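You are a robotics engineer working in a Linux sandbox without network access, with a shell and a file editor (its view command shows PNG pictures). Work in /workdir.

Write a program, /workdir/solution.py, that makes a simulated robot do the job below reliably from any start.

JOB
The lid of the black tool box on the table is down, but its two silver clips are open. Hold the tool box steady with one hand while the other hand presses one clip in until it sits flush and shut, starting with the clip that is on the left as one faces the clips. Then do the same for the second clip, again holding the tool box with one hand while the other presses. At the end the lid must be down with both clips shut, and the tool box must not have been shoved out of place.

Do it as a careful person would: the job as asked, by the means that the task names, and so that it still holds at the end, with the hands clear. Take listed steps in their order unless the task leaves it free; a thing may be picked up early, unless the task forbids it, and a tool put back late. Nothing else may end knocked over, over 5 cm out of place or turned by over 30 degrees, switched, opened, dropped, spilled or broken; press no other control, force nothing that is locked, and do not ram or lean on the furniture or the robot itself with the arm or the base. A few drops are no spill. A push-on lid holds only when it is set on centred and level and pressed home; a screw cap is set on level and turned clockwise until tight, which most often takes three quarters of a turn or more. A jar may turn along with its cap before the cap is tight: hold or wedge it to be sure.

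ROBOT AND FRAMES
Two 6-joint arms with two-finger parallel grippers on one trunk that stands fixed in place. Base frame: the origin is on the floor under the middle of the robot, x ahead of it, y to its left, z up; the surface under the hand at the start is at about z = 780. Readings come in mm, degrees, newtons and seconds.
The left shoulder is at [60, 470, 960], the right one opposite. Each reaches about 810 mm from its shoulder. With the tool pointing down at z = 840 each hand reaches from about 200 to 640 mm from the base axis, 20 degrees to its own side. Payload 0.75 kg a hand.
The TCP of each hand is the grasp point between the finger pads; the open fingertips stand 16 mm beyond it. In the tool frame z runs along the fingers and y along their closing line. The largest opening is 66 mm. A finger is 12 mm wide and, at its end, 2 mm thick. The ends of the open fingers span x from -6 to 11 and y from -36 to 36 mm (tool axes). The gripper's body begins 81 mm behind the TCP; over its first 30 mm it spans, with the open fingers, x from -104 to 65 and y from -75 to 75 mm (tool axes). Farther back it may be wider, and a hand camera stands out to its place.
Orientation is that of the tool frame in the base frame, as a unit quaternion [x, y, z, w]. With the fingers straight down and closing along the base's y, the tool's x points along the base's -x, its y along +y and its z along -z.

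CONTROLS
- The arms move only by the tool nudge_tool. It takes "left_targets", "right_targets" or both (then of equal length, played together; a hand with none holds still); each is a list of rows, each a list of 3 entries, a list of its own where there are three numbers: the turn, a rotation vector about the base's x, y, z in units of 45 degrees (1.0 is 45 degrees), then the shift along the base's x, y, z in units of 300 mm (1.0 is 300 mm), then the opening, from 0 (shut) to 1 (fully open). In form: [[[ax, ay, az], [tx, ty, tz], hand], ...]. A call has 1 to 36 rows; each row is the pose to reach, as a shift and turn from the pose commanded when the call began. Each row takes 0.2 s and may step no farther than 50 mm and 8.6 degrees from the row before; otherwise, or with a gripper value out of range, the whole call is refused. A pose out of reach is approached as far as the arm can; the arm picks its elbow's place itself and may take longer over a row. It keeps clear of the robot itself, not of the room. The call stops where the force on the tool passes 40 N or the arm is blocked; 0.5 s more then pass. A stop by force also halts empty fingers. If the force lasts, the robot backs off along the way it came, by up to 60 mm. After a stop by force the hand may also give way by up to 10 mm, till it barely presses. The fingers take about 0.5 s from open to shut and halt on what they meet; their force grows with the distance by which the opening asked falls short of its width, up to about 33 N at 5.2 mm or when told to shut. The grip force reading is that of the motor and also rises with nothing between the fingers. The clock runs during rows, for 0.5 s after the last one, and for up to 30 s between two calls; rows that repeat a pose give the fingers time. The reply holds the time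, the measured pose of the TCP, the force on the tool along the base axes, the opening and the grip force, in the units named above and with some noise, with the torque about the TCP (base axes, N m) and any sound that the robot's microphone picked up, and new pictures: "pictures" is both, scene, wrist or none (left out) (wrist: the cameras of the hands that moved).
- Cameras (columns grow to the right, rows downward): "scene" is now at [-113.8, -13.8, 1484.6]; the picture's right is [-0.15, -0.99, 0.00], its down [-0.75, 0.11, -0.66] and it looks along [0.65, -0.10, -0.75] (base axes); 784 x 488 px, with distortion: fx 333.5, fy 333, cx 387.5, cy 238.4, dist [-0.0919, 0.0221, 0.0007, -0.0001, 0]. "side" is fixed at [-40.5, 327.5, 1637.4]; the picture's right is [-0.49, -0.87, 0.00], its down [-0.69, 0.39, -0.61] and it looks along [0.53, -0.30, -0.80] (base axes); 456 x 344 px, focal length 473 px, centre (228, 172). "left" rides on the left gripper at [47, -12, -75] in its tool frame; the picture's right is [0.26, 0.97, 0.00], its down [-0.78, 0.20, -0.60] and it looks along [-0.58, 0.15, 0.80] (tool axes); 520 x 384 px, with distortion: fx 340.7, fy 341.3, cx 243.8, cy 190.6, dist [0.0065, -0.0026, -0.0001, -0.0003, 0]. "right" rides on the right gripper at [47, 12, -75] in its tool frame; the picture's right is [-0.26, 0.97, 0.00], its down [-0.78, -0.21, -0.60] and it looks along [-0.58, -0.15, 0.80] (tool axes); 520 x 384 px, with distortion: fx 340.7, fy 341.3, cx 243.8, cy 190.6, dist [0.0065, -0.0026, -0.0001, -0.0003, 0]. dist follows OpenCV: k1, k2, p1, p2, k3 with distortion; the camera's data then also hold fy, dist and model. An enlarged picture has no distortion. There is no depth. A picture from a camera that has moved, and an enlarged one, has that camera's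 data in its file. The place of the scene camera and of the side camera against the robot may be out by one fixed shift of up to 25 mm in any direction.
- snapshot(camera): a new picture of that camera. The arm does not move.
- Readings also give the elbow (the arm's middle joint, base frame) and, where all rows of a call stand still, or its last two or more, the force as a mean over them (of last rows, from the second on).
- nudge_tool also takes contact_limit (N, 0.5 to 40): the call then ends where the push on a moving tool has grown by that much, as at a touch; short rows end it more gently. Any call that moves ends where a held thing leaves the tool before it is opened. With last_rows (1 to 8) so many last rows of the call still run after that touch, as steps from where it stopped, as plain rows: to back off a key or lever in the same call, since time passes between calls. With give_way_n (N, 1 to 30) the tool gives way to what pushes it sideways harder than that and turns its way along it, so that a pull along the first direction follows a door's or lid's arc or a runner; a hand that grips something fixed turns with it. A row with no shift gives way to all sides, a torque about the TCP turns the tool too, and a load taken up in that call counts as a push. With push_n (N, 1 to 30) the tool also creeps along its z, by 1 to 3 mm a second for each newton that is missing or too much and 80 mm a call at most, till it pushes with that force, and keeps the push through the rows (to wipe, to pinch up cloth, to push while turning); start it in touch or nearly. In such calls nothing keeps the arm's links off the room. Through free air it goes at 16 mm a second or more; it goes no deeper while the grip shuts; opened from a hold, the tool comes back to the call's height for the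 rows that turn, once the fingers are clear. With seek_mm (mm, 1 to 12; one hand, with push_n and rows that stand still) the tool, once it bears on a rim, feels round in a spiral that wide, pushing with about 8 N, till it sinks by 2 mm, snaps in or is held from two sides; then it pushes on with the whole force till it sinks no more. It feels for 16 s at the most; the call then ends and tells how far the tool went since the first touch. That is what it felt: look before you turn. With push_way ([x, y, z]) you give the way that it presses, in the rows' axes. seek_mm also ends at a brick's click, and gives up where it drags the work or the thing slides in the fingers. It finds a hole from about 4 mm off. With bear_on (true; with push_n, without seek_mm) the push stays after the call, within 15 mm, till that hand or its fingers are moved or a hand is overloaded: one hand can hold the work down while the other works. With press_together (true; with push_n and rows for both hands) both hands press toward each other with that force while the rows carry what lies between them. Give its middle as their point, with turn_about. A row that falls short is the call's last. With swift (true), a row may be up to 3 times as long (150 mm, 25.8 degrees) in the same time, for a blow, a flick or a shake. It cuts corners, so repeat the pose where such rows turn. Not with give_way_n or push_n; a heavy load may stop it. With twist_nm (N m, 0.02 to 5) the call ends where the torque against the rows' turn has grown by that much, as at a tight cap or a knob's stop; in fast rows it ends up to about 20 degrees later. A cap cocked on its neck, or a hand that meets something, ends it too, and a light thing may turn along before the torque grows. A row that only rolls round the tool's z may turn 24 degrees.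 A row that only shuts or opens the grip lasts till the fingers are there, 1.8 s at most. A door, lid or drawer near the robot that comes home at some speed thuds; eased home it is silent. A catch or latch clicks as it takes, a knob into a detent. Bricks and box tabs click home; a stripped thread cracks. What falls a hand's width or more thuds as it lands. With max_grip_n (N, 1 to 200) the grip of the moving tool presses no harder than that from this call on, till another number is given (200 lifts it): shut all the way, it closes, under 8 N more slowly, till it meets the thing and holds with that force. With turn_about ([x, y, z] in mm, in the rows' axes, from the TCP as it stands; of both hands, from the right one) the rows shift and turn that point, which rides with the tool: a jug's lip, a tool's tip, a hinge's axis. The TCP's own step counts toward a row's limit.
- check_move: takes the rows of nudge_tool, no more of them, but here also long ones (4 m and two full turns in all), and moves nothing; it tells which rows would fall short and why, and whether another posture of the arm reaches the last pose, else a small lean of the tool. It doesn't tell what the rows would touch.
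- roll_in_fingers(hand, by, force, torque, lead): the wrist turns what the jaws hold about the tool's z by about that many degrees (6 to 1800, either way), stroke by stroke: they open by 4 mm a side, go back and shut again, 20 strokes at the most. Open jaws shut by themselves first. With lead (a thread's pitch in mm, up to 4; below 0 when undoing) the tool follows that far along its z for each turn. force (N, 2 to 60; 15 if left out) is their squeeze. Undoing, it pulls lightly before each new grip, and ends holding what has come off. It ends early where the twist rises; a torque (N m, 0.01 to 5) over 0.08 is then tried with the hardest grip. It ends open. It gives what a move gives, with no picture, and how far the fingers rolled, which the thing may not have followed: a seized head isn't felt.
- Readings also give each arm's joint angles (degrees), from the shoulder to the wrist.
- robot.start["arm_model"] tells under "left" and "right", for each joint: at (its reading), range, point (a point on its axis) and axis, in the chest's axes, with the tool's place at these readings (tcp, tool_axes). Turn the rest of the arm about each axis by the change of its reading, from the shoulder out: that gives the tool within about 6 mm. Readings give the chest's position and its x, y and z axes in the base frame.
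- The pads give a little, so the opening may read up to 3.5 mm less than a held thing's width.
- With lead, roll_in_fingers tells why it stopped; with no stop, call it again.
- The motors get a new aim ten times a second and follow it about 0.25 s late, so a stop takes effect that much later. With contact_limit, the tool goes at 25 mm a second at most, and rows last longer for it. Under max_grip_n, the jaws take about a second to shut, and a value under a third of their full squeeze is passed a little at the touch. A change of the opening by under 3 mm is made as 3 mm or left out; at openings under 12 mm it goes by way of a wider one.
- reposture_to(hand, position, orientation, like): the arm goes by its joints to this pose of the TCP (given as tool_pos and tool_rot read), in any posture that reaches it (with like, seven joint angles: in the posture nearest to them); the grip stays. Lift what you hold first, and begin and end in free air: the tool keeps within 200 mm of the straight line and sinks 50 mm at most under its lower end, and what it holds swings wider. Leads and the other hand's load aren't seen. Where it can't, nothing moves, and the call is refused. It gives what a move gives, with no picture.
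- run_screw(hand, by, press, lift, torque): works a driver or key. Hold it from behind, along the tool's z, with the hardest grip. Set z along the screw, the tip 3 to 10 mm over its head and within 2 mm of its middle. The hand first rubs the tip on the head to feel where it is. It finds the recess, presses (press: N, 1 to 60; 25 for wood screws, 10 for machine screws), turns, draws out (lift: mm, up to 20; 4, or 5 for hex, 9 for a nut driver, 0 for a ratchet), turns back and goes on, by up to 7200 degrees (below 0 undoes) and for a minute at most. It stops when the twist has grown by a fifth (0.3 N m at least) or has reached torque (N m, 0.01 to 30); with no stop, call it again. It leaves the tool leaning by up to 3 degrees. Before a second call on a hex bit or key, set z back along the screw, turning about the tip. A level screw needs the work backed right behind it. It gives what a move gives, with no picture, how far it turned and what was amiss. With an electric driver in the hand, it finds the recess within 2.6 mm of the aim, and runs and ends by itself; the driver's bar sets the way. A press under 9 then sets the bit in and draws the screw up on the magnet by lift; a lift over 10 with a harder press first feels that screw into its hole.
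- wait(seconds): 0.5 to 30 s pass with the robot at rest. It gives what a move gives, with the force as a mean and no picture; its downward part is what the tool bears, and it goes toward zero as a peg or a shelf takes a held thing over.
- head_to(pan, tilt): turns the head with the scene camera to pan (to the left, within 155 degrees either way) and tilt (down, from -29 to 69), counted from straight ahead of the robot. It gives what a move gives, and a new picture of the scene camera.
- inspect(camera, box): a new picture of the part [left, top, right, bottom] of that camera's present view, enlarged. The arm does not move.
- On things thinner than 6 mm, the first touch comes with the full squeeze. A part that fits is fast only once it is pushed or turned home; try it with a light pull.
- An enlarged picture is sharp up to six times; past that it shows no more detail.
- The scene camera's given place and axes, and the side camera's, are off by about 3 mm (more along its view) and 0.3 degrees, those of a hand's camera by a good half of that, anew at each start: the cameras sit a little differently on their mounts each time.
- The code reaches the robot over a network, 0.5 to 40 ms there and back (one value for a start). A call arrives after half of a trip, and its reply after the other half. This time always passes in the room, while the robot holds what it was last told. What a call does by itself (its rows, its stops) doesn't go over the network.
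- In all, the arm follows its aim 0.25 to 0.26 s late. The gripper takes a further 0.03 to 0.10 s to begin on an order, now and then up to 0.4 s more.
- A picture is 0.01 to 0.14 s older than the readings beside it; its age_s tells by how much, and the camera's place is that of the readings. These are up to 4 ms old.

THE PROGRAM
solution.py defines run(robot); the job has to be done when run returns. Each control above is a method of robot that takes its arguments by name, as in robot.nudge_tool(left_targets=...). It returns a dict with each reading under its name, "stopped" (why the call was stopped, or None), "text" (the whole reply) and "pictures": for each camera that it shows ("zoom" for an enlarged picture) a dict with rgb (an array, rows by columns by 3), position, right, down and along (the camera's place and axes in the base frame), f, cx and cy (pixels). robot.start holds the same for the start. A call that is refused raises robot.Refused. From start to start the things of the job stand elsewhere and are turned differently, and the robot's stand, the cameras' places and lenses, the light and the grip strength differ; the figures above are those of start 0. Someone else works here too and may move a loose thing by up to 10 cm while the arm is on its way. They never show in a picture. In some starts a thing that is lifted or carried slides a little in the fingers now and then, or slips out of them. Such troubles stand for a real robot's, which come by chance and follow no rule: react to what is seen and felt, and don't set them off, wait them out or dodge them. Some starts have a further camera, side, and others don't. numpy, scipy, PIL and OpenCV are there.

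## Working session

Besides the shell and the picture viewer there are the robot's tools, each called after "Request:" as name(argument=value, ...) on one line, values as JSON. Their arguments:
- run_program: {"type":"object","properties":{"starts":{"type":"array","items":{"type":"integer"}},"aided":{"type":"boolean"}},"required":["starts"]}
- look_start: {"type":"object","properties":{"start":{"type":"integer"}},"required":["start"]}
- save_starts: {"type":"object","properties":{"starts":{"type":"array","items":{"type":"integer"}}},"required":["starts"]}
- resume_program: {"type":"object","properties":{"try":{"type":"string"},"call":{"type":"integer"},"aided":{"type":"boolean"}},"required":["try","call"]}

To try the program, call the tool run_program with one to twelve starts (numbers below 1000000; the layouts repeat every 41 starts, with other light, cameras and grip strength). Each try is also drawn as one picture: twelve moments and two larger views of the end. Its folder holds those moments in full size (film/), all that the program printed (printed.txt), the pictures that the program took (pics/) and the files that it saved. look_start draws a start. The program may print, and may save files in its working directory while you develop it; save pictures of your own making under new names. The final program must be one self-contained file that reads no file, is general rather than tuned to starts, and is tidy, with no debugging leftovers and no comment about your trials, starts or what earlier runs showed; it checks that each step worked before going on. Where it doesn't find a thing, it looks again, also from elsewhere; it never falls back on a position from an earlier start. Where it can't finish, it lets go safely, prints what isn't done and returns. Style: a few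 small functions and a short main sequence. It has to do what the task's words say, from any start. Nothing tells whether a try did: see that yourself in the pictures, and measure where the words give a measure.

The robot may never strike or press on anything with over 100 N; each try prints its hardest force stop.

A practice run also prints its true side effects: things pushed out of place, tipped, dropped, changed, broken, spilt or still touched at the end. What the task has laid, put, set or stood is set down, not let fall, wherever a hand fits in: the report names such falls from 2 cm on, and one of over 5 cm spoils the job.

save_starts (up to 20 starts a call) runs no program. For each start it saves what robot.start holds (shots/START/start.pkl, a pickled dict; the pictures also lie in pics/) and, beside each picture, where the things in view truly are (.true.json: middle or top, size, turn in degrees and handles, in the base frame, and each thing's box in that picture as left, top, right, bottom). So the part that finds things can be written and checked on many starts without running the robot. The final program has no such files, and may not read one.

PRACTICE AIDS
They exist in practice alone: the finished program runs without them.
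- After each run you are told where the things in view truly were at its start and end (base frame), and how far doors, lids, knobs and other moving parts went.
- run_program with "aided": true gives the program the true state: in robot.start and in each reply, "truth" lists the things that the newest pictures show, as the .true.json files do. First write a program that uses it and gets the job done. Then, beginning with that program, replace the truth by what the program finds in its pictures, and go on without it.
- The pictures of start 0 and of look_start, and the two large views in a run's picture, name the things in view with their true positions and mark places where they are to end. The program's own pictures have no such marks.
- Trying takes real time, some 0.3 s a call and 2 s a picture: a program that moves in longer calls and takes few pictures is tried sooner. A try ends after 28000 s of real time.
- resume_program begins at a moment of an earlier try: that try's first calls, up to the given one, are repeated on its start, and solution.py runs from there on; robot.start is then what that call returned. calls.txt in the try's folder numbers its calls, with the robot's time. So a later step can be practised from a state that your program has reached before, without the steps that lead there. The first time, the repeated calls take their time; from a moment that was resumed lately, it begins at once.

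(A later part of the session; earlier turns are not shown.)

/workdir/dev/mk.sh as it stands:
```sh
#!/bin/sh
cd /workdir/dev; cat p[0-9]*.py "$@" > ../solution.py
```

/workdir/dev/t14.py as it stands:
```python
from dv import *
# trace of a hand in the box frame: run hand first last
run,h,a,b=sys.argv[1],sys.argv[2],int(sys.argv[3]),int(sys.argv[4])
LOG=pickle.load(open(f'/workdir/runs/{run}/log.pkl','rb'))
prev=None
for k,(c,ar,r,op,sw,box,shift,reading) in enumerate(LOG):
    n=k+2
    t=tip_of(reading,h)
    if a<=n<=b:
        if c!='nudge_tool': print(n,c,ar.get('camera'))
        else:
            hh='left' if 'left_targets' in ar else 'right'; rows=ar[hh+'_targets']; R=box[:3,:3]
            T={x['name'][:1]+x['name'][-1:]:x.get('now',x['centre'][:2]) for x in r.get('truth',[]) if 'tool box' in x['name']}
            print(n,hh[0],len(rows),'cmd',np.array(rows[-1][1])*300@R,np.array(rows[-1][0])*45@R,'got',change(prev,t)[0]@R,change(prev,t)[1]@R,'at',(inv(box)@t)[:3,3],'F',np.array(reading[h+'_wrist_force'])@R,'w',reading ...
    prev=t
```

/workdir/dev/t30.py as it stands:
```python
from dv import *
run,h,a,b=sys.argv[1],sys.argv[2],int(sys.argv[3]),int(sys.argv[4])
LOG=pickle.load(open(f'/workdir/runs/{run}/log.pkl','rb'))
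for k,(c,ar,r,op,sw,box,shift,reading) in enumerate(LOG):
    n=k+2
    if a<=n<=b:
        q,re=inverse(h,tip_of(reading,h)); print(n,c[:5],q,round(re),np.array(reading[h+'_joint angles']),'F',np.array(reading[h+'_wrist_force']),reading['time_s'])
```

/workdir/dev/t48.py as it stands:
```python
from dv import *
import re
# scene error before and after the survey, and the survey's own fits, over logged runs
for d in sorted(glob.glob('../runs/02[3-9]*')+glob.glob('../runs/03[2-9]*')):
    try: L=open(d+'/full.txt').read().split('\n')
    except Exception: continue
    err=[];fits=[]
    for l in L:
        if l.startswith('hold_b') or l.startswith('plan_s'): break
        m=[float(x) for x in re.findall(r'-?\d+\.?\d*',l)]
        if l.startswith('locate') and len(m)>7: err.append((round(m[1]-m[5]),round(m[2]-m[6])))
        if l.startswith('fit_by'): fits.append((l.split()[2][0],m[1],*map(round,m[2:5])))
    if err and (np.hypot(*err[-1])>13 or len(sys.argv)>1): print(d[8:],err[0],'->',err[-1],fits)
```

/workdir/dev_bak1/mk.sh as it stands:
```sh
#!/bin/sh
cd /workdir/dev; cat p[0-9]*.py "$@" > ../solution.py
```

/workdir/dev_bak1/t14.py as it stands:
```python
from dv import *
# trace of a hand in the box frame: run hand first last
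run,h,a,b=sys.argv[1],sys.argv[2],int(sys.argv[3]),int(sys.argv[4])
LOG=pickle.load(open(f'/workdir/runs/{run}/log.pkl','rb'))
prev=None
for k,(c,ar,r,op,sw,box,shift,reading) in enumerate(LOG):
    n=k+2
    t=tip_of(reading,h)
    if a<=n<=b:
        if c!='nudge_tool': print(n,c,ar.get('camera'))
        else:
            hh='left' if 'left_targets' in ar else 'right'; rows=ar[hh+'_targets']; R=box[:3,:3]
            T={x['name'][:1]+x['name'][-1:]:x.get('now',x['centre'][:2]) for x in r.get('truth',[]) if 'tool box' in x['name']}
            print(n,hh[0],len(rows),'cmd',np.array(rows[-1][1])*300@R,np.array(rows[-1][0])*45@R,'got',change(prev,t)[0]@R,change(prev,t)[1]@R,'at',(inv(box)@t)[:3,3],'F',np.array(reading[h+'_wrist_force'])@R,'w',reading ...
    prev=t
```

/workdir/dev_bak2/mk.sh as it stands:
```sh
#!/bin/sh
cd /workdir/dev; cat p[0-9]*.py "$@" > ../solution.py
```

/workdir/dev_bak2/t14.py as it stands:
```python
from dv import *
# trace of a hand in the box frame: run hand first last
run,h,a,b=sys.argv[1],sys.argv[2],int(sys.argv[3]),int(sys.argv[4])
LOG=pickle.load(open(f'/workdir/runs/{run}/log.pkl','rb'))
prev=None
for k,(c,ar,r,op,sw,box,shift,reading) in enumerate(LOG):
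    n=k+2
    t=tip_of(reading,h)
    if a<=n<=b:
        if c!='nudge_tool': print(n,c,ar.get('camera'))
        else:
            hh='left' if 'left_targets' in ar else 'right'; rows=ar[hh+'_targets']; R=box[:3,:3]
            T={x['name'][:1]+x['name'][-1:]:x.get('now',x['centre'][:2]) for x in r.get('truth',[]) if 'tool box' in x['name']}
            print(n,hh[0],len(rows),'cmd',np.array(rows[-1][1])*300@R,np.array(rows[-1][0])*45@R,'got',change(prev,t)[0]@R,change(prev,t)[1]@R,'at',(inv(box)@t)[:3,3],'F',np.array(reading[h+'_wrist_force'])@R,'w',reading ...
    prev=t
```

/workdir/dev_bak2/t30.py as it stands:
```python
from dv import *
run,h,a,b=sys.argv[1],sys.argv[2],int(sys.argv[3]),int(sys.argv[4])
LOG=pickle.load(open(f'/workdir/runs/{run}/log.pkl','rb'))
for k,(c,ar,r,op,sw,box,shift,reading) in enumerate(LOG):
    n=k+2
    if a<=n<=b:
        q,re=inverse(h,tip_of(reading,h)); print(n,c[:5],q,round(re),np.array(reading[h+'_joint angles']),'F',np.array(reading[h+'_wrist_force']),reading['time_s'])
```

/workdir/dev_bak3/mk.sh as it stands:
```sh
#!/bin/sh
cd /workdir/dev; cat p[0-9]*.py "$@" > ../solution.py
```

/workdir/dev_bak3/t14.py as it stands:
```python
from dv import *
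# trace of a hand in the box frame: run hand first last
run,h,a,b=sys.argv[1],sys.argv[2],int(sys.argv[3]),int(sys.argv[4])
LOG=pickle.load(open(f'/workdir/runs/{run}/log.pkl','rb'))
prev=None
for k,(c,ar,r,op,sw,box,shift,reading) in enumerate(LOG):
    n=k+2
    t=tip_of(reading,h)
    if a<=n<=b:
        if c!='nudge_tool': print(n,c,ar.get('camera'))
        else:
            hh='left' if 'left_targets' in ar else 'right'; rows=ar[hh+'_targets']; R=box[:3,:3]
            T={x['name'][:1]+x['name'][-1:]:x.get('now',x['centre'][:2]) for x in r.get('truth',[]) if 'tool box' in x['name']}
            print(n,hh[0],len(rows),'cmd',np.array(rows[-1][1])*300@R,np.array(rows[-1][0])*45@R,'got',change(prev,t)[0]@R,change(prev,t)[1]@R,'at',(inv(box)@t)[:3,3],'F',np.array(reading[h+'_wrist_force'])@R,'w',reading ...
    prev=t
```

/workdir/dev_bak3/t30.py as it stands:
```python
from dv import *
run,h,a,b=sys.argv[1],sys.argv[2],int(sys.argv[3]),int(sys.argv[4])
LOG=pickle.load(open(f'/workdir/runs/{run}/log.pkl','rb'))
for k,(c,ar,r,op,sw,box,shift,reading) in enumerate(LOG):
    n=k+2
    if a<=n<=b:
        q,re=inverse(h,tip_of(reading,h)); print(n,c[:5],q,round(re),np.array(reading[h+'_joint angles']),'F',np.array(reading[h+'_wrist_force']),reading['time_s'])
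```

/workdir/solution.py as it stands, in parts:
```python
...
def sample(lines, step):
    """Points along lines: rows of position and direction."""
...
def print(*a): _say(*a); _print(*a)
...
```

```bash
cd /workdir/dev; python3 t48.py 1 | grep ^034; grep -v -E "^(read_s|fit_by)" ../runs/034_start163/full.txt | sed -n '/plan_s/,/sweep/p' | cut -c1-110 | tail -12; python3 t14.py 034_start153 left 100 107
```

```text
034_start105 (-14, 10) -> (-2, 1) [('r', 0.7, 15, -12, 0), ('r', 0.66, 18, -9, -4)]
034_start119 (13, 8) -> (7, 3) [('l', 0.66, -7, -7, 1), ('l', 0.65, -7, -7, 1)]
034_start144 (7, -9) -> (-6, 3) [('r', 0.61, -16, 15, 1), ('r', 0.63, -17, 14, 1)]
034_start153 (8, -2) -> (6, 3) [('l', 0.66, -3, 7, 3), ('l', 0.65, -2, 7, 2)]
034_start163 (7, -20) -> (2, -5) [('r', 0.63, 1, 25, -2), ('r', 0.56, -6, 19, 2)]
034_start168 (0, -14) -> (-8, 5) [('l', 0.6, -24, 37, -7), ('l', 0.57, -11, 24, -2)]
034_start175 (18, 2) -> (2, -5) [('l', 0.65, -20, -9, 1), ('l', 0.54, 11, -24, -11)]
034_start204 (-5, 12) -> (-4, 12) [('l', 0.65, 1, 0, -1), ('l', 0.62, 1, -1, -1)]
034_start78 (-9, 2) -> (1, 5) [('l', 0.69, 13, 3, 3), ('l', 0.49, 63, -27, -16)]
034_start93 (12, 2) -> (-2, -2) [('l', 0.64, -18, -5, 4), ('l', 0.55, 14, -21, -8)]
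locate #104 [422.8 -40.   27.1] 0.65 [(422.0, -36.0, 27.0), 0.2, 90.0, -0.0]
locate #108 [423.1 -40.1  27.2] 0.66 [(422.0, -36.0, 27.0), 0.2, 90.0, -0.0]
locate #111 [422.8 -40.4  27.3] 0.65 [(422.0, -36.0, 27.0), 0.2, 90.0, -0.0]
hold_b left [-50.  52.] [1.1 0.8 0.5]
locate #116 [422.9 -40.4  27.3] 0.63 [(422.0, -36.0, 27.0), 0.3, 90.0, -0.0]
shutting the right clip: the right hand does not get to its place
locate #134 [423.  -40.7  27.2] 0.64 [(422.0, -36.0, 27.0), 0.4, 90.0, -0.0]
locate #138 [423.1 -41.   27.2] 0.65 [(422.0, -36.0, 27.0), 0.4, 90.0, -0.0]
locate #142 [423.  -41.2  27.4] 0.65 [(422.0, -36.0, 27.0), 0.4, 90.0, -0.0]
hold_b left [-50.  52.] [ 4.4 -4.6  0.4]
locate #148 [423.1 -41.2  27.4] 0.64 [(422.0, -37.0, 27.0), 0.5, 90.0, -0.0]
sweep #169 True [-0.4 -0.3  0.8]
100 l 1 cmd [1.6 0.2 8.8] [ 0.3 -0.3  0.2] got [0.9 0.6 8.3] [ 0.1 -0.2  0.2] at [-149.5 -104.3   93. ] F [-28.4  -3.7  -8.5] w 0.0  [16.4, 90.0]
101 l 1 cmd [ 1.6 -3.6  7.5] [ 0.3 -0.   0.4] got [2.2 0.9 8.4] [ 0.4 -0.  -0.2] at [-147.3 -103.4  101.3] F [-31.9  -2.   -6.4] w 0.0  [2.7, 90.0]
102 l 1 cmd [ 3.9 -1.2  5.4] [-0.1 -0.   0.3] got [ 3.  -1.5  5. ] [ 0.1 -0.2  0.4] at [-144.3 -104.9  106.3] F [-34.8  -3.4  -6.8] w 0.0  [-0.0, 90.0]
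103 l 1 cmd [3.  0.2 0.4] [-0.2  0.2 -0.1] got [ 2.7 -1.9  2.2] [-0.2  0.2  0.2] at [-141.6 -106.8  108.5] F [-36.7  -3.8  -5.8] w 0.0  [-0.0, 90.0]
104 l 10 cmd [0. 0. 0.] [0. 0. 0.] got [ 1.3 -3.1  2.3] [0.4 0.2 0.8] at [-140.3 -109.9  110.8] F [ 8.7  0.8 -0.3] w 0.0 P7 [0.0, 90.0]
105 l 2 cmd [-8.4 -9.7 -9.3] [ 0.  -0.6  0.1] got [-7.7 -6.  -3.6] [-0.1 -0.  -0. ] at [-148.  -115.9  107.2] F [28.   3.3  1.2] w 0.0  [0.0, 90.0]
106 l 2 cmd [-2.1 -2.1 27.3] [-0.1  2.1  0. ] got [-1.2 -2.4  5.5] [-0.2 -0.  -0.2] at [-149.2 -118.3  112.7] F [ 6.3  2.2 -6.2] w 0.0  [0.0, 90.0]
107 l 3 cmd [  2.6 -19.7 -23.6] [ 0.2 -2.1  0. ] got [  2.2 -20.2  -0.6] [ 0.1 -0.4  0.2] at [-147.1 -138.5  112. ] F [29.1  4.7  1.7] w 0.0  [0.0, 90.0]
```

```bash
cd /workdir/dev; python3 t14.py 034_start163 right 116 126; python3 t30.py 034_start163 right 117 125
```

```text
116 snapshot scene
117 snapshot right
118 r 3 cmd [0. 0. 0.] [0. 0. 0.] got [ 1.1 -0.9  5.6] [ 0.  -0.7  0. ] at [  78.3 -153.4  172.6] F [ 6.6 -1.5 -2.5] w 0.0  [0.3, 90.0]
119 r 14 cmd [  71.4   12.  -147.9] [-9.7  3.1 -4.6] got [  66.7    9.8 -133.4] [-9.7  1.8 -4.2] at [ 145.  -143.6   39.2] F [-23.6   1.5   5.9] w 0.0  [0.4, 90.0]
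120 r 2 cmd [10.5 -3.8  7.3] [-0.3 -0.8 -0.8] got [11.9 -2.8  6.9] [-0.4 -1.  -0.9] at [ 156.9 -146.4   46. ] F [-24.8   1.7   5.6] w 0.0  [0.4, 90.0]
121 r 2 cmd [ -4.4   8.3 -12.6] [0.3 1.  0.1] got [-1.7  7.  -7.5] [-0.2  0.5  0.1] at [ 155.2 -139.4   38.5] F [ 3.4 -0.8  4.8] w 0.0  [0.4, 90.0]
122 r 2 cmd [ 4.9 11.4 24.1] [ 0.2 -2.4 -0.1] got [-0.7 13.2 -3.5] [ 0.5 -0.  -0. ] at [ 154.5 -126.3   35. ] F [23.5 -3.2 -6.1] w 0.0  [0.4, 90.0]
123 r 2 cmd [ 4.7 -5.1  8.6] [-0.2 -1.1 -0.4] got [ 6.  -3.6  8.6] [ 0.  -1.1 -0.6] at [ 160.6 -129.9   43.6] F [-7.4  1.6 -3.7] w 0.0  [0.4, 90.0]
124 r 2 cmd [ -8.2   5.9 -10. ] [-0.1  1.6  0.8] got [-10.4   3.2 -15.4] [-0.3  2.   0.7] at [ 150.1 -126.7   28.1] F [ 7.1 -0.4 -7.9] w 0.0  [0.4, 90.0]
125 r 4 cmd [-21.3 -31.7  27.5] [-0.  -0.  -0.3] got [-17.1 -30.3  30.4] [-0.  -0.1 -0.3] at [ 133.1 -157.    58.5] F [25.6 -2.1 -8.4] w 0.0  [0.4, 90.0]
126 r 24 cmd [-181.9  -82.2  322.4] [-36.8 -16.8  21.5] got [-166.4  -88.4  337.5] [-35.1 -18.   22.5] at [ -33.3 -245.4  396. ] F [17.4 -5.7  9.6] w 0.0  [0.4, 90.0]
117 snaps [15.8 49.7 61.5 67.6 64.7 25.2] 521 [15.8 38.5  0.  72.7 67.6 64.7 25.2] F [ 0.8  2.1 -6. ] 219.7
118 nudge [15.7 49.4 61.1 67.7 64.9 25.2] 522 [15.7 38.1  0.  72.5 67.8 64.8 25.1] F [ 6.6  1.7 -2.5] 234.0
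119 nudge [20.5 70.4 41.9 59.5 53.5 29.8] 566 [20.5 59.2  0.  53.  59.5 53.6 29.8] F [-21.7  -9.5   5.9] 237.3
120 nudge [20.6 71.8 37.7 58.1 53.5 32.2] 573 [20.6 60.6  0.  48.9 58.1 53.5 32.1] F [-22.8  -9.8   5.6] 238.2
121 nudge [21.3 72.2 38.2 58.  52.8 32.2] 572 [21.3 60.9  0.  49.5 58.1 52.8 32.2] F [3.4 0.8 4.8] 239.1
122 nudge [22.5 72.1 39.3 59.2 51.4 31.8] 571 [22.5 60.9  0.  50.4 59.1 51.5 31.9] F [22.4  7.9 -6.1] 240.2
123 nudge [22.3 72.1 38.  59.2 51.3 32.2] 573 [22.3 60.9  0.  49.2 59.1 51.4 32.3] F [-7.3 -2.  -3.7] 241.1
124 nudge [22.5 72.  40.4 58.9 51.3 31.7] 569 [22.5 60.9  0.  51.5 58.9 51.4 31.6] F [ 6.5  2.9 -7.9] 242.1
125 nudge [19.3 65.2 48.  59.5 53.1 29. ] 554 [19.3 53.9  0.  59.3 59.6 53.  28.8] F [23.7  9.9 -8.4] 243.4
```

```bash
cd /workdir/dev; ./mk.sh; cp ../solution.py final_v2.py.txt; md5sum ../solution.py; grep -c -i -E "truth|pickle|open\(" ../solution.py; python3 -c "
import random; s=random.SystemRandom().sample(range(1000,999999),24); print(s[:12],[x%41 for x in s[:12]]); print(s[12:],[x%41 for x in s[12:]])"
```

```text
8c1b555bce172b35d3328b4f9afa2797  ../solution.py
0
[979367, 235355, 531977, 851963, 889643, 625635, 368979, 281092, 128079, 603469, 235468, 249589] [0, 15, 2, 24, 25, 16, 20, 37, 36, 31, 5, 22]
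[416582, 430674, 171294, 875372, 910605, 577504, 417927, 410451, 284729, 572557, 297906, 116801] [22, 10, 37, 22, 36, 19, 14, 0, 25, 33, 0, 33]
```

Request:
run_program(starts=[979367,235355,531977,851963,889643,625635,368979,281092,128079,603469,235468,249589])

```text
start 979367: the program ran to its end; ended at 300 s after 132 calls; force stops 0; side effects: none; picture: runs/035_start979367/film.png
truly, at the start (base frame, mm): tool box middle [452.0, 34.0, 842.0], turned 171.0 degrees; left tool box hook middle [602.0, 125.0, 870.0], turned to 90.0 degrees (shut 0.0, open 90.0); right tool box hook middle [341.0, 169.0, 870.0], turned to 90.0 degrees (shut 0.0, open 90.0); tool box lid middle [453.0, 39.0, 946.0], turned to -0.0 degrees (shut 0.0, open 105.0)
truly, at the end (base frame, mm): tool box middle [454.0, 35.0, 842.0], turned 170.0 degrees; left tool box hook middle [590.0, 129.0, 900.0], turned to 0.4 degrees (shut 0.0, open 90.0); right tool box hook middle [356.0, 168.0, 900.0], turned to 0.1 degrees (shut 0.0, open 90.0)
truly, parts that move: left tool box hook turns from 0 (shut) to 90 (open) degrees: 90 at the start, -0 to 90 on the way, 0.4 at the end; right tool box hook turns from 0 (shut) to 90 (open) degrees: 90 at the start, -0 to 90 on the way, 0.1 at the end; tool box lid turns from 0 (shut) to 105 (open) degrees: -0 at the start, -0 to -0 on the way, -0 at the end
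shutting the left clip: the clip is not in sight
Both clips are shut and the box is in its place.

start 235355: the program ran to its end; ended at 262 s after 119 calls; force stops 0; side effects: none; picture: runs/035_start235355/film.png
truly, at the start (base frame, mm): tool box middle [640.0, -70.0, 842.0], turned -90.0 degrees; left tool box hook middle [525.0, 62.0, 870.0], turned to 90.0 degrees (shut 0.0, open 90.0); right tool box hook middle [525.0, -202.0, 870.0], turned to 90.0 degrees (shut 0.0, open 90.0); tool box lid middle [635.0, -70.0, 946.0], turned to -0.0 degrees (shut 0.0, open 105.0)
truly, at the end (base frame, mm): tool box middle [643.0, -71.0, 842.0], turned -90.0 degrees; left tool box hook middle [529.0, 47.0, 900.0], turned to 0.5 degrees (shut 0.0, open 90.0); right tool box hook middle [528.0, -190.0, 900.0], turned to 0.1 degrees (shut 0.0, open 90.0)
truly, parts that move: left tool box hook turns from 0 (shut) to 90 (open) degrees: 90 at the start, -0 to 90 on the way, 0.5 at the end; right tool box hook turns from 0 (shut) to 90 (open) degrees: 90 at the start, -0 to 90 on the way, 0.1 at the end; tool box lid turns from 0 (shut) to 105 (open) degrees: -0 at the start, -0 to -0 on the way, -0 at the end
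Both clips are shut and the box is in its place.

start 531977: the program ran to its end; ended at 236 s after 110 calls; force stops 0; side effects: none; picture: runs/035_start531977/film.png
truly, at the start (base frame, mm): tool box middle [437.0, -31.0, 842.0], turned 177.0 degrees; left tool box hook middle [574.0, 77.0, 870.0], turned to 90.0 degrees (shut 0.0, open 90.0); right tool box hook middle [310.0, 89.0, 870.0], turned to 90.0 degrees (shut 0.0, open 90.0); tool box lid middle [437.0, -26.0, 946.0], turned to -0.0 degrees (shut 0.0, open 105.0)
truly, at the end (base frame, mm): tool box middle [440.0, -34.0, 842.0], turned 176.0 degrees; left tool box hook middle [566.0, 73.0, 900.0], turned to 0.5 degrees (shut 0.0, open 90.0); right tool box hook middle [330.0, 89.0, 900.0], turned to 0.1 degrees (shut 0.0, open 90.0)
truly, parts that move: left tool box hook turns from 0 (shut) to 90 (open) degrees: 90 at the start, -0 to 90 on the way, 0.5 at the end; right tool box hook turns from 0 (shut) to 90 (open) degrees: 90 at the start, -0 to 90 on the way, 0.1 at the end; tool box lid turns from 0 (shut) to 105 (open) degrees: -0 at the start, -0 to -0 on the way, -0 at the end
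Both clips are shut and the box is in its place.

start 851963: the program ran to its end; ended at 241 s after 117 calls; force stops 0; side effects: none; picture: runs/035_start851963/film.png
truly, at the start (base frame, mm): tool box middle [484.0, 4.0, 842.0], turned 1.0 degrees; left tool box hook middle [354.0, -113.0, 870.0], turned to 90.0 degrees (shut 0.0, open 90.0); right tool box hook middle [618.0, -109.0, 870.0], turned to 90.0 degrees (shut 0.0, open 90.0); tool box lid middle [484.0, -1.0, 946.0], turned to -0.0 degrees (shut 0.0, open 105.0)
truly, at the end (base frame, mm): tool box middle [486.0, 4.0, 842.0], turned 1.0 degrees; left tool box hook middle [370.0, -114.0, 900.0], turned to 0.4 degrees (shut 0.0, open 90.0); right tool box hook middle [607.0, -109.0, 900.0], turned to 0.1 degrees (shut 0.0, open 90.0)
truly, parts that move: left tool box hook turns from 0 (shut) to 90 (open) degrees: 90 at the start, -0 to 90 on the way, 0.4 at the end; right tool box hook turns from 0 (shut) to 90 (open) degrees: 90 at the start, -0 to 90 on the way, 0.1 at the end; tool box lid turns from 0 (shut) to 105 (open) degrees: -0 at the start, -0 to -0 on the way, -0 at the end
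Both clips are shut and the box is in its place.

start 889643: the program ran to its end; ended at 270 s after 135 calls; force stops 0; side effects: none; picture: runs/035_start889643/film.png
truly, at the start (base frame, mm): tool box middle [479.0, 118.0, 842.0], turned -13.0 degrees; left tool box hook middle [324.0, 37.0, 870.0], turned to 90.0 degrees (shut 0.0, open 90.0); right tool box hook middle [580.0, -24.0, 870.0], turned to 90.0 degrees (shut 0.0, open 90.0); tool box lid middle [478.0, 113.0, 946.0], turned to -0.0 degrees (shut 0.0, open 105.0)
truly, at the end (base frame, mm): tool box middle [482.0, 123.0, 842.0], turned -15.0 degrees; left tool box hook middle [339.0, 42.0, 900.0], turned to 0.4 degrees (shut 0.0, open 90.0); right tool box hook middle [568.0, -18.0, 900.0], turned to 0.1 degrees (shut 0.0, open 90.0)
truly, parts that move: left tool box hook turns from 0 (shut) to 90 (open) degrees: 90 at the start, -0 to 90 on the way, 0.4 at the end; right tool box hook turns from 0 (shut) to 90 (open) degrees: 90 at the start, -0 to 90 on the way, 0.1 at the end; tool box lid turns from 0 (shut) to 105 (open) degrees: -0 at the start, -0 to -0 on the way, -0 at the end
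Both clips are shut and the box is in its place.

start 625635: the program ran to its end; ended at 233 s after 111 calls; force stops 0; side effects: none; picture: runs/035_start625635/film.png
truly, at the start (base frame, mm): tool box middle [446.0, 37.0, 842.0], turned -31.0 degrees; left tool box hook middle [274.0, 5.0, 870.0], turned to 90.0 degrees (shut 0.0, open 90.0); right tool box hook middle [501.0, -129.0, 870.0], turned to 90.0 degrees (shut 0.0, open 90.0); tool box lid middle [443.0, 32.0, 946.0], turned to -0.0 degrees (shut 0.0, open 105.0)
truly, at the end (base frame, mm): tool box middle [452.0, 38.0, 842.0], turned -30.0 degrees; left tool box hook middle [292.0, -3.0, 900.0], turned to 0.4 degrees (shut 0.0, open 90.0); right tool box hook middle [498.0, -120.0, 900.0], turned to 0.1 degrees (shut 0.0, open 90.0)
truly, parts that move: left tool box hook turns from 0 (shut) to 90 (open) degrees: 90 at the start, -0 to 90 on the way, 0.4 at the end; right tool box hook turns from 0 (shut) to 90 (open) degrees: 90 at the start, -0 to 90 on the way, 0.1 at the end; tool box lid turns from 0 (shut) to 105 (open) degrees: -0 at the start, -0 to -0 on the way, -0 at the end
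Both clips are shut and the box is in its place.

start 368979: the program ran to its end; ended at 239 s after 115 calls; force stops 0; side effects: none; picture: runs/035_start368979/film.png
truly, at the start (base frame, mm): tool box middle [651.0, 80.0, 842.0], turned -90.0 degrees; left tool box hook middle [536.0, 212.0, 870.0], turned to 90.0 degrees (shut 0.0, open 90.0); right tool box hook middle [536.0, -52.0, 870.0], turned to 90.0 degrees (shut 0.0, open 90.0); tool box lid middle [646.0, 80.0, 946.0], turned to -0.0 degrees (shut 0.0, open 105.0)
truly, at the end (base frame, mm): tool box middle [655.0, 83.0, 842.0], turned -89.0 degrees; left tool box hook middle [539.0, 200.0, 900.0], turned to 0.4 degrees (shut 0.0, open 90.0); right tool box hook middle [541.0, -37.0, 900.0], turned to 0.1 degrees (shut 0.0, open 90.0); swing handle middle [596.0, -660.0, 1167.0], turned to 38.0 degrees (shut 0.0, open 50.0)
truly, parts that move: left tool box hook turns from 0 (shut) to 90 (open) degrees: 90 at the start, -0 to 90 on the way, 0.4 at the end; right tool box hook turns from 0 (shut) to 90 (open) degrees: 90 at the start, -0 to 90 on the way, 0.1 at the end; tool box lid turns from 0 (shut) to 105 (open) degrees: -0 at the start, -0 to -0 on the way, -0 at the end; swing handle turns from 0 (shut) to 50 (open) degrees: 38 at the start, 38 to 38 on the way, 38 at the end
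Both clips are shut and the box is in its place.

start 281092: the program ran to its end; ended at 399 s after 240 calls; force stops 0; side effects: none; picture: runs/035_start281092/film.png
truly, at the start (base frame, mm): tool box middle [427.0, 24.0, 842.0], turned 56.0 degrees; left tool box hook middle [448.0, -150.0, 870.0], turned to 90.0 degrees (shut 0.0, open 90.0); right tool box hook middle [597.0, 68.0, 870.0], turned to 90.0 degrees (shut 0.0, open 90.0); tool box lid middle [431.0, 21.0, 946.0], turned to -0.0 degrees (shut 0.0, open 105.0)
truly, at the end (base frame, mm): tool box middle [430.0, 25.0, 842.0], turned 55.0 degrees; left tool box hook middle [457.0, -139.0, 900.0], turned to 0.8 degrees (shut 0.0, open 90.0); right tool box hook middle [592.0, 56.0, 900.0], turned to 0.3 degrees (shut 0.0, open 90.0)
truly, parts that move: left tool box hook turns from 0 (shut) to 90 (open) degrees: 90 at the start, -0 to 90 on the way, 0.8 at the end; right tool box hook turns from 0 (shut) to 90 (open) degrees: 90 at the start, -0 to 90 on the way, 0.3 at the end; tool box lid turns from 0 (shut) to 105 (open) degrees: -0 at the start, -0 to -0 on the way, -0 at the end
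Both clips are shut and the box is in its place.

start 128079: the program ran to its end; ended at 414 s after 250 calls; force stops 0; side effects: none; picture: runs/035_start128079/film.png
truly, at the start (base frame, mm): tool box middle [434.0, -65.0, 842.0], turned 126.0 degrees; left tool box hook middle [605.0, -103.0, 870.0], turned to 90.0 degrees (shut 0.0, open 90.0); right tool box hook middle [449.0, 109.0, 870.0], turned to 90.0 degrees (shut 0.0, open 90.0); tool box lid middle [438.0, -62.0, 946.0], turned to -0.0 degrees (shut 0.0, open 105.0)
truly, at the end (base frame, mm): tool box middle [439.0, -66.0, 842.0], turned 128.0 degrees; left tool box hook middle [602.0, -90.0, 900.0], turned to 0.5 degrees (shut 0.0, open 90.0); right tool box hook middle [458.0, 98.0, 900.0], turned to 0.2 degrees (shut 0.0, open 90.0)
truly, parts that move: left tool box hook turns from 0 (shut) to 90 (open) degrees: 90 at the start, -0 to 90 on the way, 0.5 at the end; right tool box hook turns from 0 (shut) to 90 (open) degrees: 90 at the start, -0 to 90 on the way, 0.2 at the end; tool box lid turns from 0 (shut) to 105 (open) degrees: -0 at the start, -0 to -0 on the way, -0 at the end
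Both clips are shut and the box is in its place.

start 603469: the program ran to its end; ended at 230 s after 111 calls; force stops 0; side effects: none; picture: runs/035_start603469/film.png
truly, at the start (base frame, mm): tool box middle [525.0, 29.0, 842.0], turned -92.0 degrees; left tool box hook middle [414.0, 164.0, 870.0], turned to 90.0 degrees (shut 0.0, open 90.0); right tool box hook middle [407.0, -100.0, 870.0], turned to 90.0 degrees (shut 0.0, open 90.0); tool box lid middle [520.0, 29.0, 946.0], turned to -0.0 degrees (shut 0.0, open 105.0)
truly, at the end (base frame, mm): tool box middle [528.0, 29.0, 842.0], turned -92.0 degrees; left tool box hook middle [417.0, 151.0, 900.0], turned to 0.4 degrees (shut 0.0, open 90.0); right tool box hook middle [410.0, -86.0, 900.0], turned to 0.1 degrees (shut 0.0, open 90.0)
truly, parts that move: left tool box hook turns from 0 (shut) to 90 (open) degrees: 90 at the start, -0 to 90 on the way, 0.4 at the end; right tool box hook turns from 0 (shut) to 90 (open) degrees: 90 at the start, -0 to 90 on the way, 0.1 at the end; tool box lid turns from 0 (shut) to 105 (open) degrees: -0 at the start, -0 to -0 on the way, -0 at the end
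Both clips are shut and the box is in its place.

start 235468: the program ran to its end; ended at 224 s after 108 calls; force stops 0; side effects: none; picture: runs/035_start235468/film.png
truly, at the start (base frame, mm): tool box middle [461.0, -73.0, 842.0], turned -176.0 degrees; left tool box hook middle [585.0, 51.0, 870.0], turned to 90.0 degrees (shut 0.0, open 90.0); right tool box hook middle [322.0, 34.0, 870.0], turned to 90.0 degrees (shut 0.0, open 90.0); tool box lid middle [461.0, -67.0, 946.0], turned to -0.0 degrees (shut 0.0, open 105.0)
truly, at the end (base frame, mm): tool box middle [462.0, -72.0, 842.0], turned -176.0 degrees; left tool box hook middle [573.0, 51.0, 900.0], turned to 0.4 degrees (shut 0.0, open 90.0); right tool box hook middle [336.0, 36.0, 900.0], turned to 0.1 degrees (shut 0.0, open 90.0)
truly, parts that move: left tool box hook turns from 0 (shut) to 90 (open) degrees: 90 at the start, -0 to 90 on the way, 0.4 at the end; right tool box hook turns from 0 (shut) to 90 (open) degrees: 90 at the start, -0 to 90 on the way, 0.1 at the end; tool box lid turns from 0 (shut) to 105 (open) degrees: -0 at the start, -0 to -0 on the way, -0 at the end
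Both clips are shut and the box is in its place.

start 249589: the program ran to its end; ended at 246 s after 109 calls; force stops 0; side effects: none; picture: runs/035_start249589/film.png
truly, at the start (base frame, mm): tool box middle [455.0, -63.0, 842.0], turned -101.0 degrees; left tool box hook middle [367.0, 88.0, 870.0], turned to 90.0 degrees (shut 0.0, open 90.0); right tool box hook middle [318.0, -171.0, 870.0], turned to 90.0 degrees (shut 0.0, open 90.0); tool box lid middle [450.0, -62.0, 946.0], turned to -0.0 degrees (shut 0.0, open 105.0)
truly, at the end (base frame, mm): tool box middle [457.0, -63.0, 842.0], turned -101.0 degrees; left tool box hook middle [366.0, 75.0, 900.0], turned to 0.4 degrees (shut 0.0, open 90.0); right tool box hook middle [321.0, -158.0, 900.0], turned to 0.1 degrees (shut 0.0, open 90.0)
truly, parts that move: left tool box hook turns from 0 (shut) to 90 (open) degrees: 90 at the start, -0 to 90 on the way, 0.4 at the end; right tool box hook turns from 0 (shut) to 90 (open) degrees: 90 at the start, -0 to 90 on the way, 0.1 at the end; tool box lid turns from 0 (shut) to 105 (open) degrees: -0 at the start, -0 to -0 on the way, -0 at the end
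Both clips are shut and the box is in its place.
```

```bash
cd /workdir; md5sum solution.py; wc -l solution.py; ls runs | tail -15; cat runs/035_start979367/printed.txt; ls runs/035_start979367 runs/035_start979367/pics | head -80
```

```text
8c1b555bce172b35d3328b4f9afa2797  solution.py
1069 solution.py
034_start204
034_start78
034_start93
035_start128079
035_start235355
035_start235468
035_start249589
035_start281092
035_start368979
035_start531977
035_start603469
035_start625635
035_start851963
035_start889643
035_start979367
shutting the left clip: the clip is not in sight
Both clips are shut and the box is in its place.
runs/035_start979367:
calls.txt
film
film.png
pics
printed.txt
solution.py

runs/035_start979367/pics:
000_left.json
000_left.png
000_right.json
000_right.png
000_scene.json
000_scene.png
000_side.json
000_side.png
007_scene.json
007_scene.png
008_scene.json
008_scene.png
009_zoom.json
009_zoom.png
011_scene.json
011_scene.png
015_scene.json
015_scene.png
016_left.json
016_left.png
020_scene.json
020_scene.png
025_scene.json
025_scene.png
029_scene.json
029_scene.png
035_scene.json
035_scene.png
036_right.json
036_right.png
047_scene.json
047_scene.png
053_scene.json
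053_scene.png
057_scene.json
057_scene.png
065_scene.json
065_scene.png
066_left.json
066_left.png
093_left.json
093_left.png
104_scene.json
104_scene.png
105_scene.json
105_scene.png
109_scene.json
109_scene.png
113_scene.json
113_scene.png
117_scene.json
117_scene.png
118_left.json
118_left.png
144_left.json
144_left.png
153_scene.json
153_scene.png
154_scene.json
154_scene.png
```

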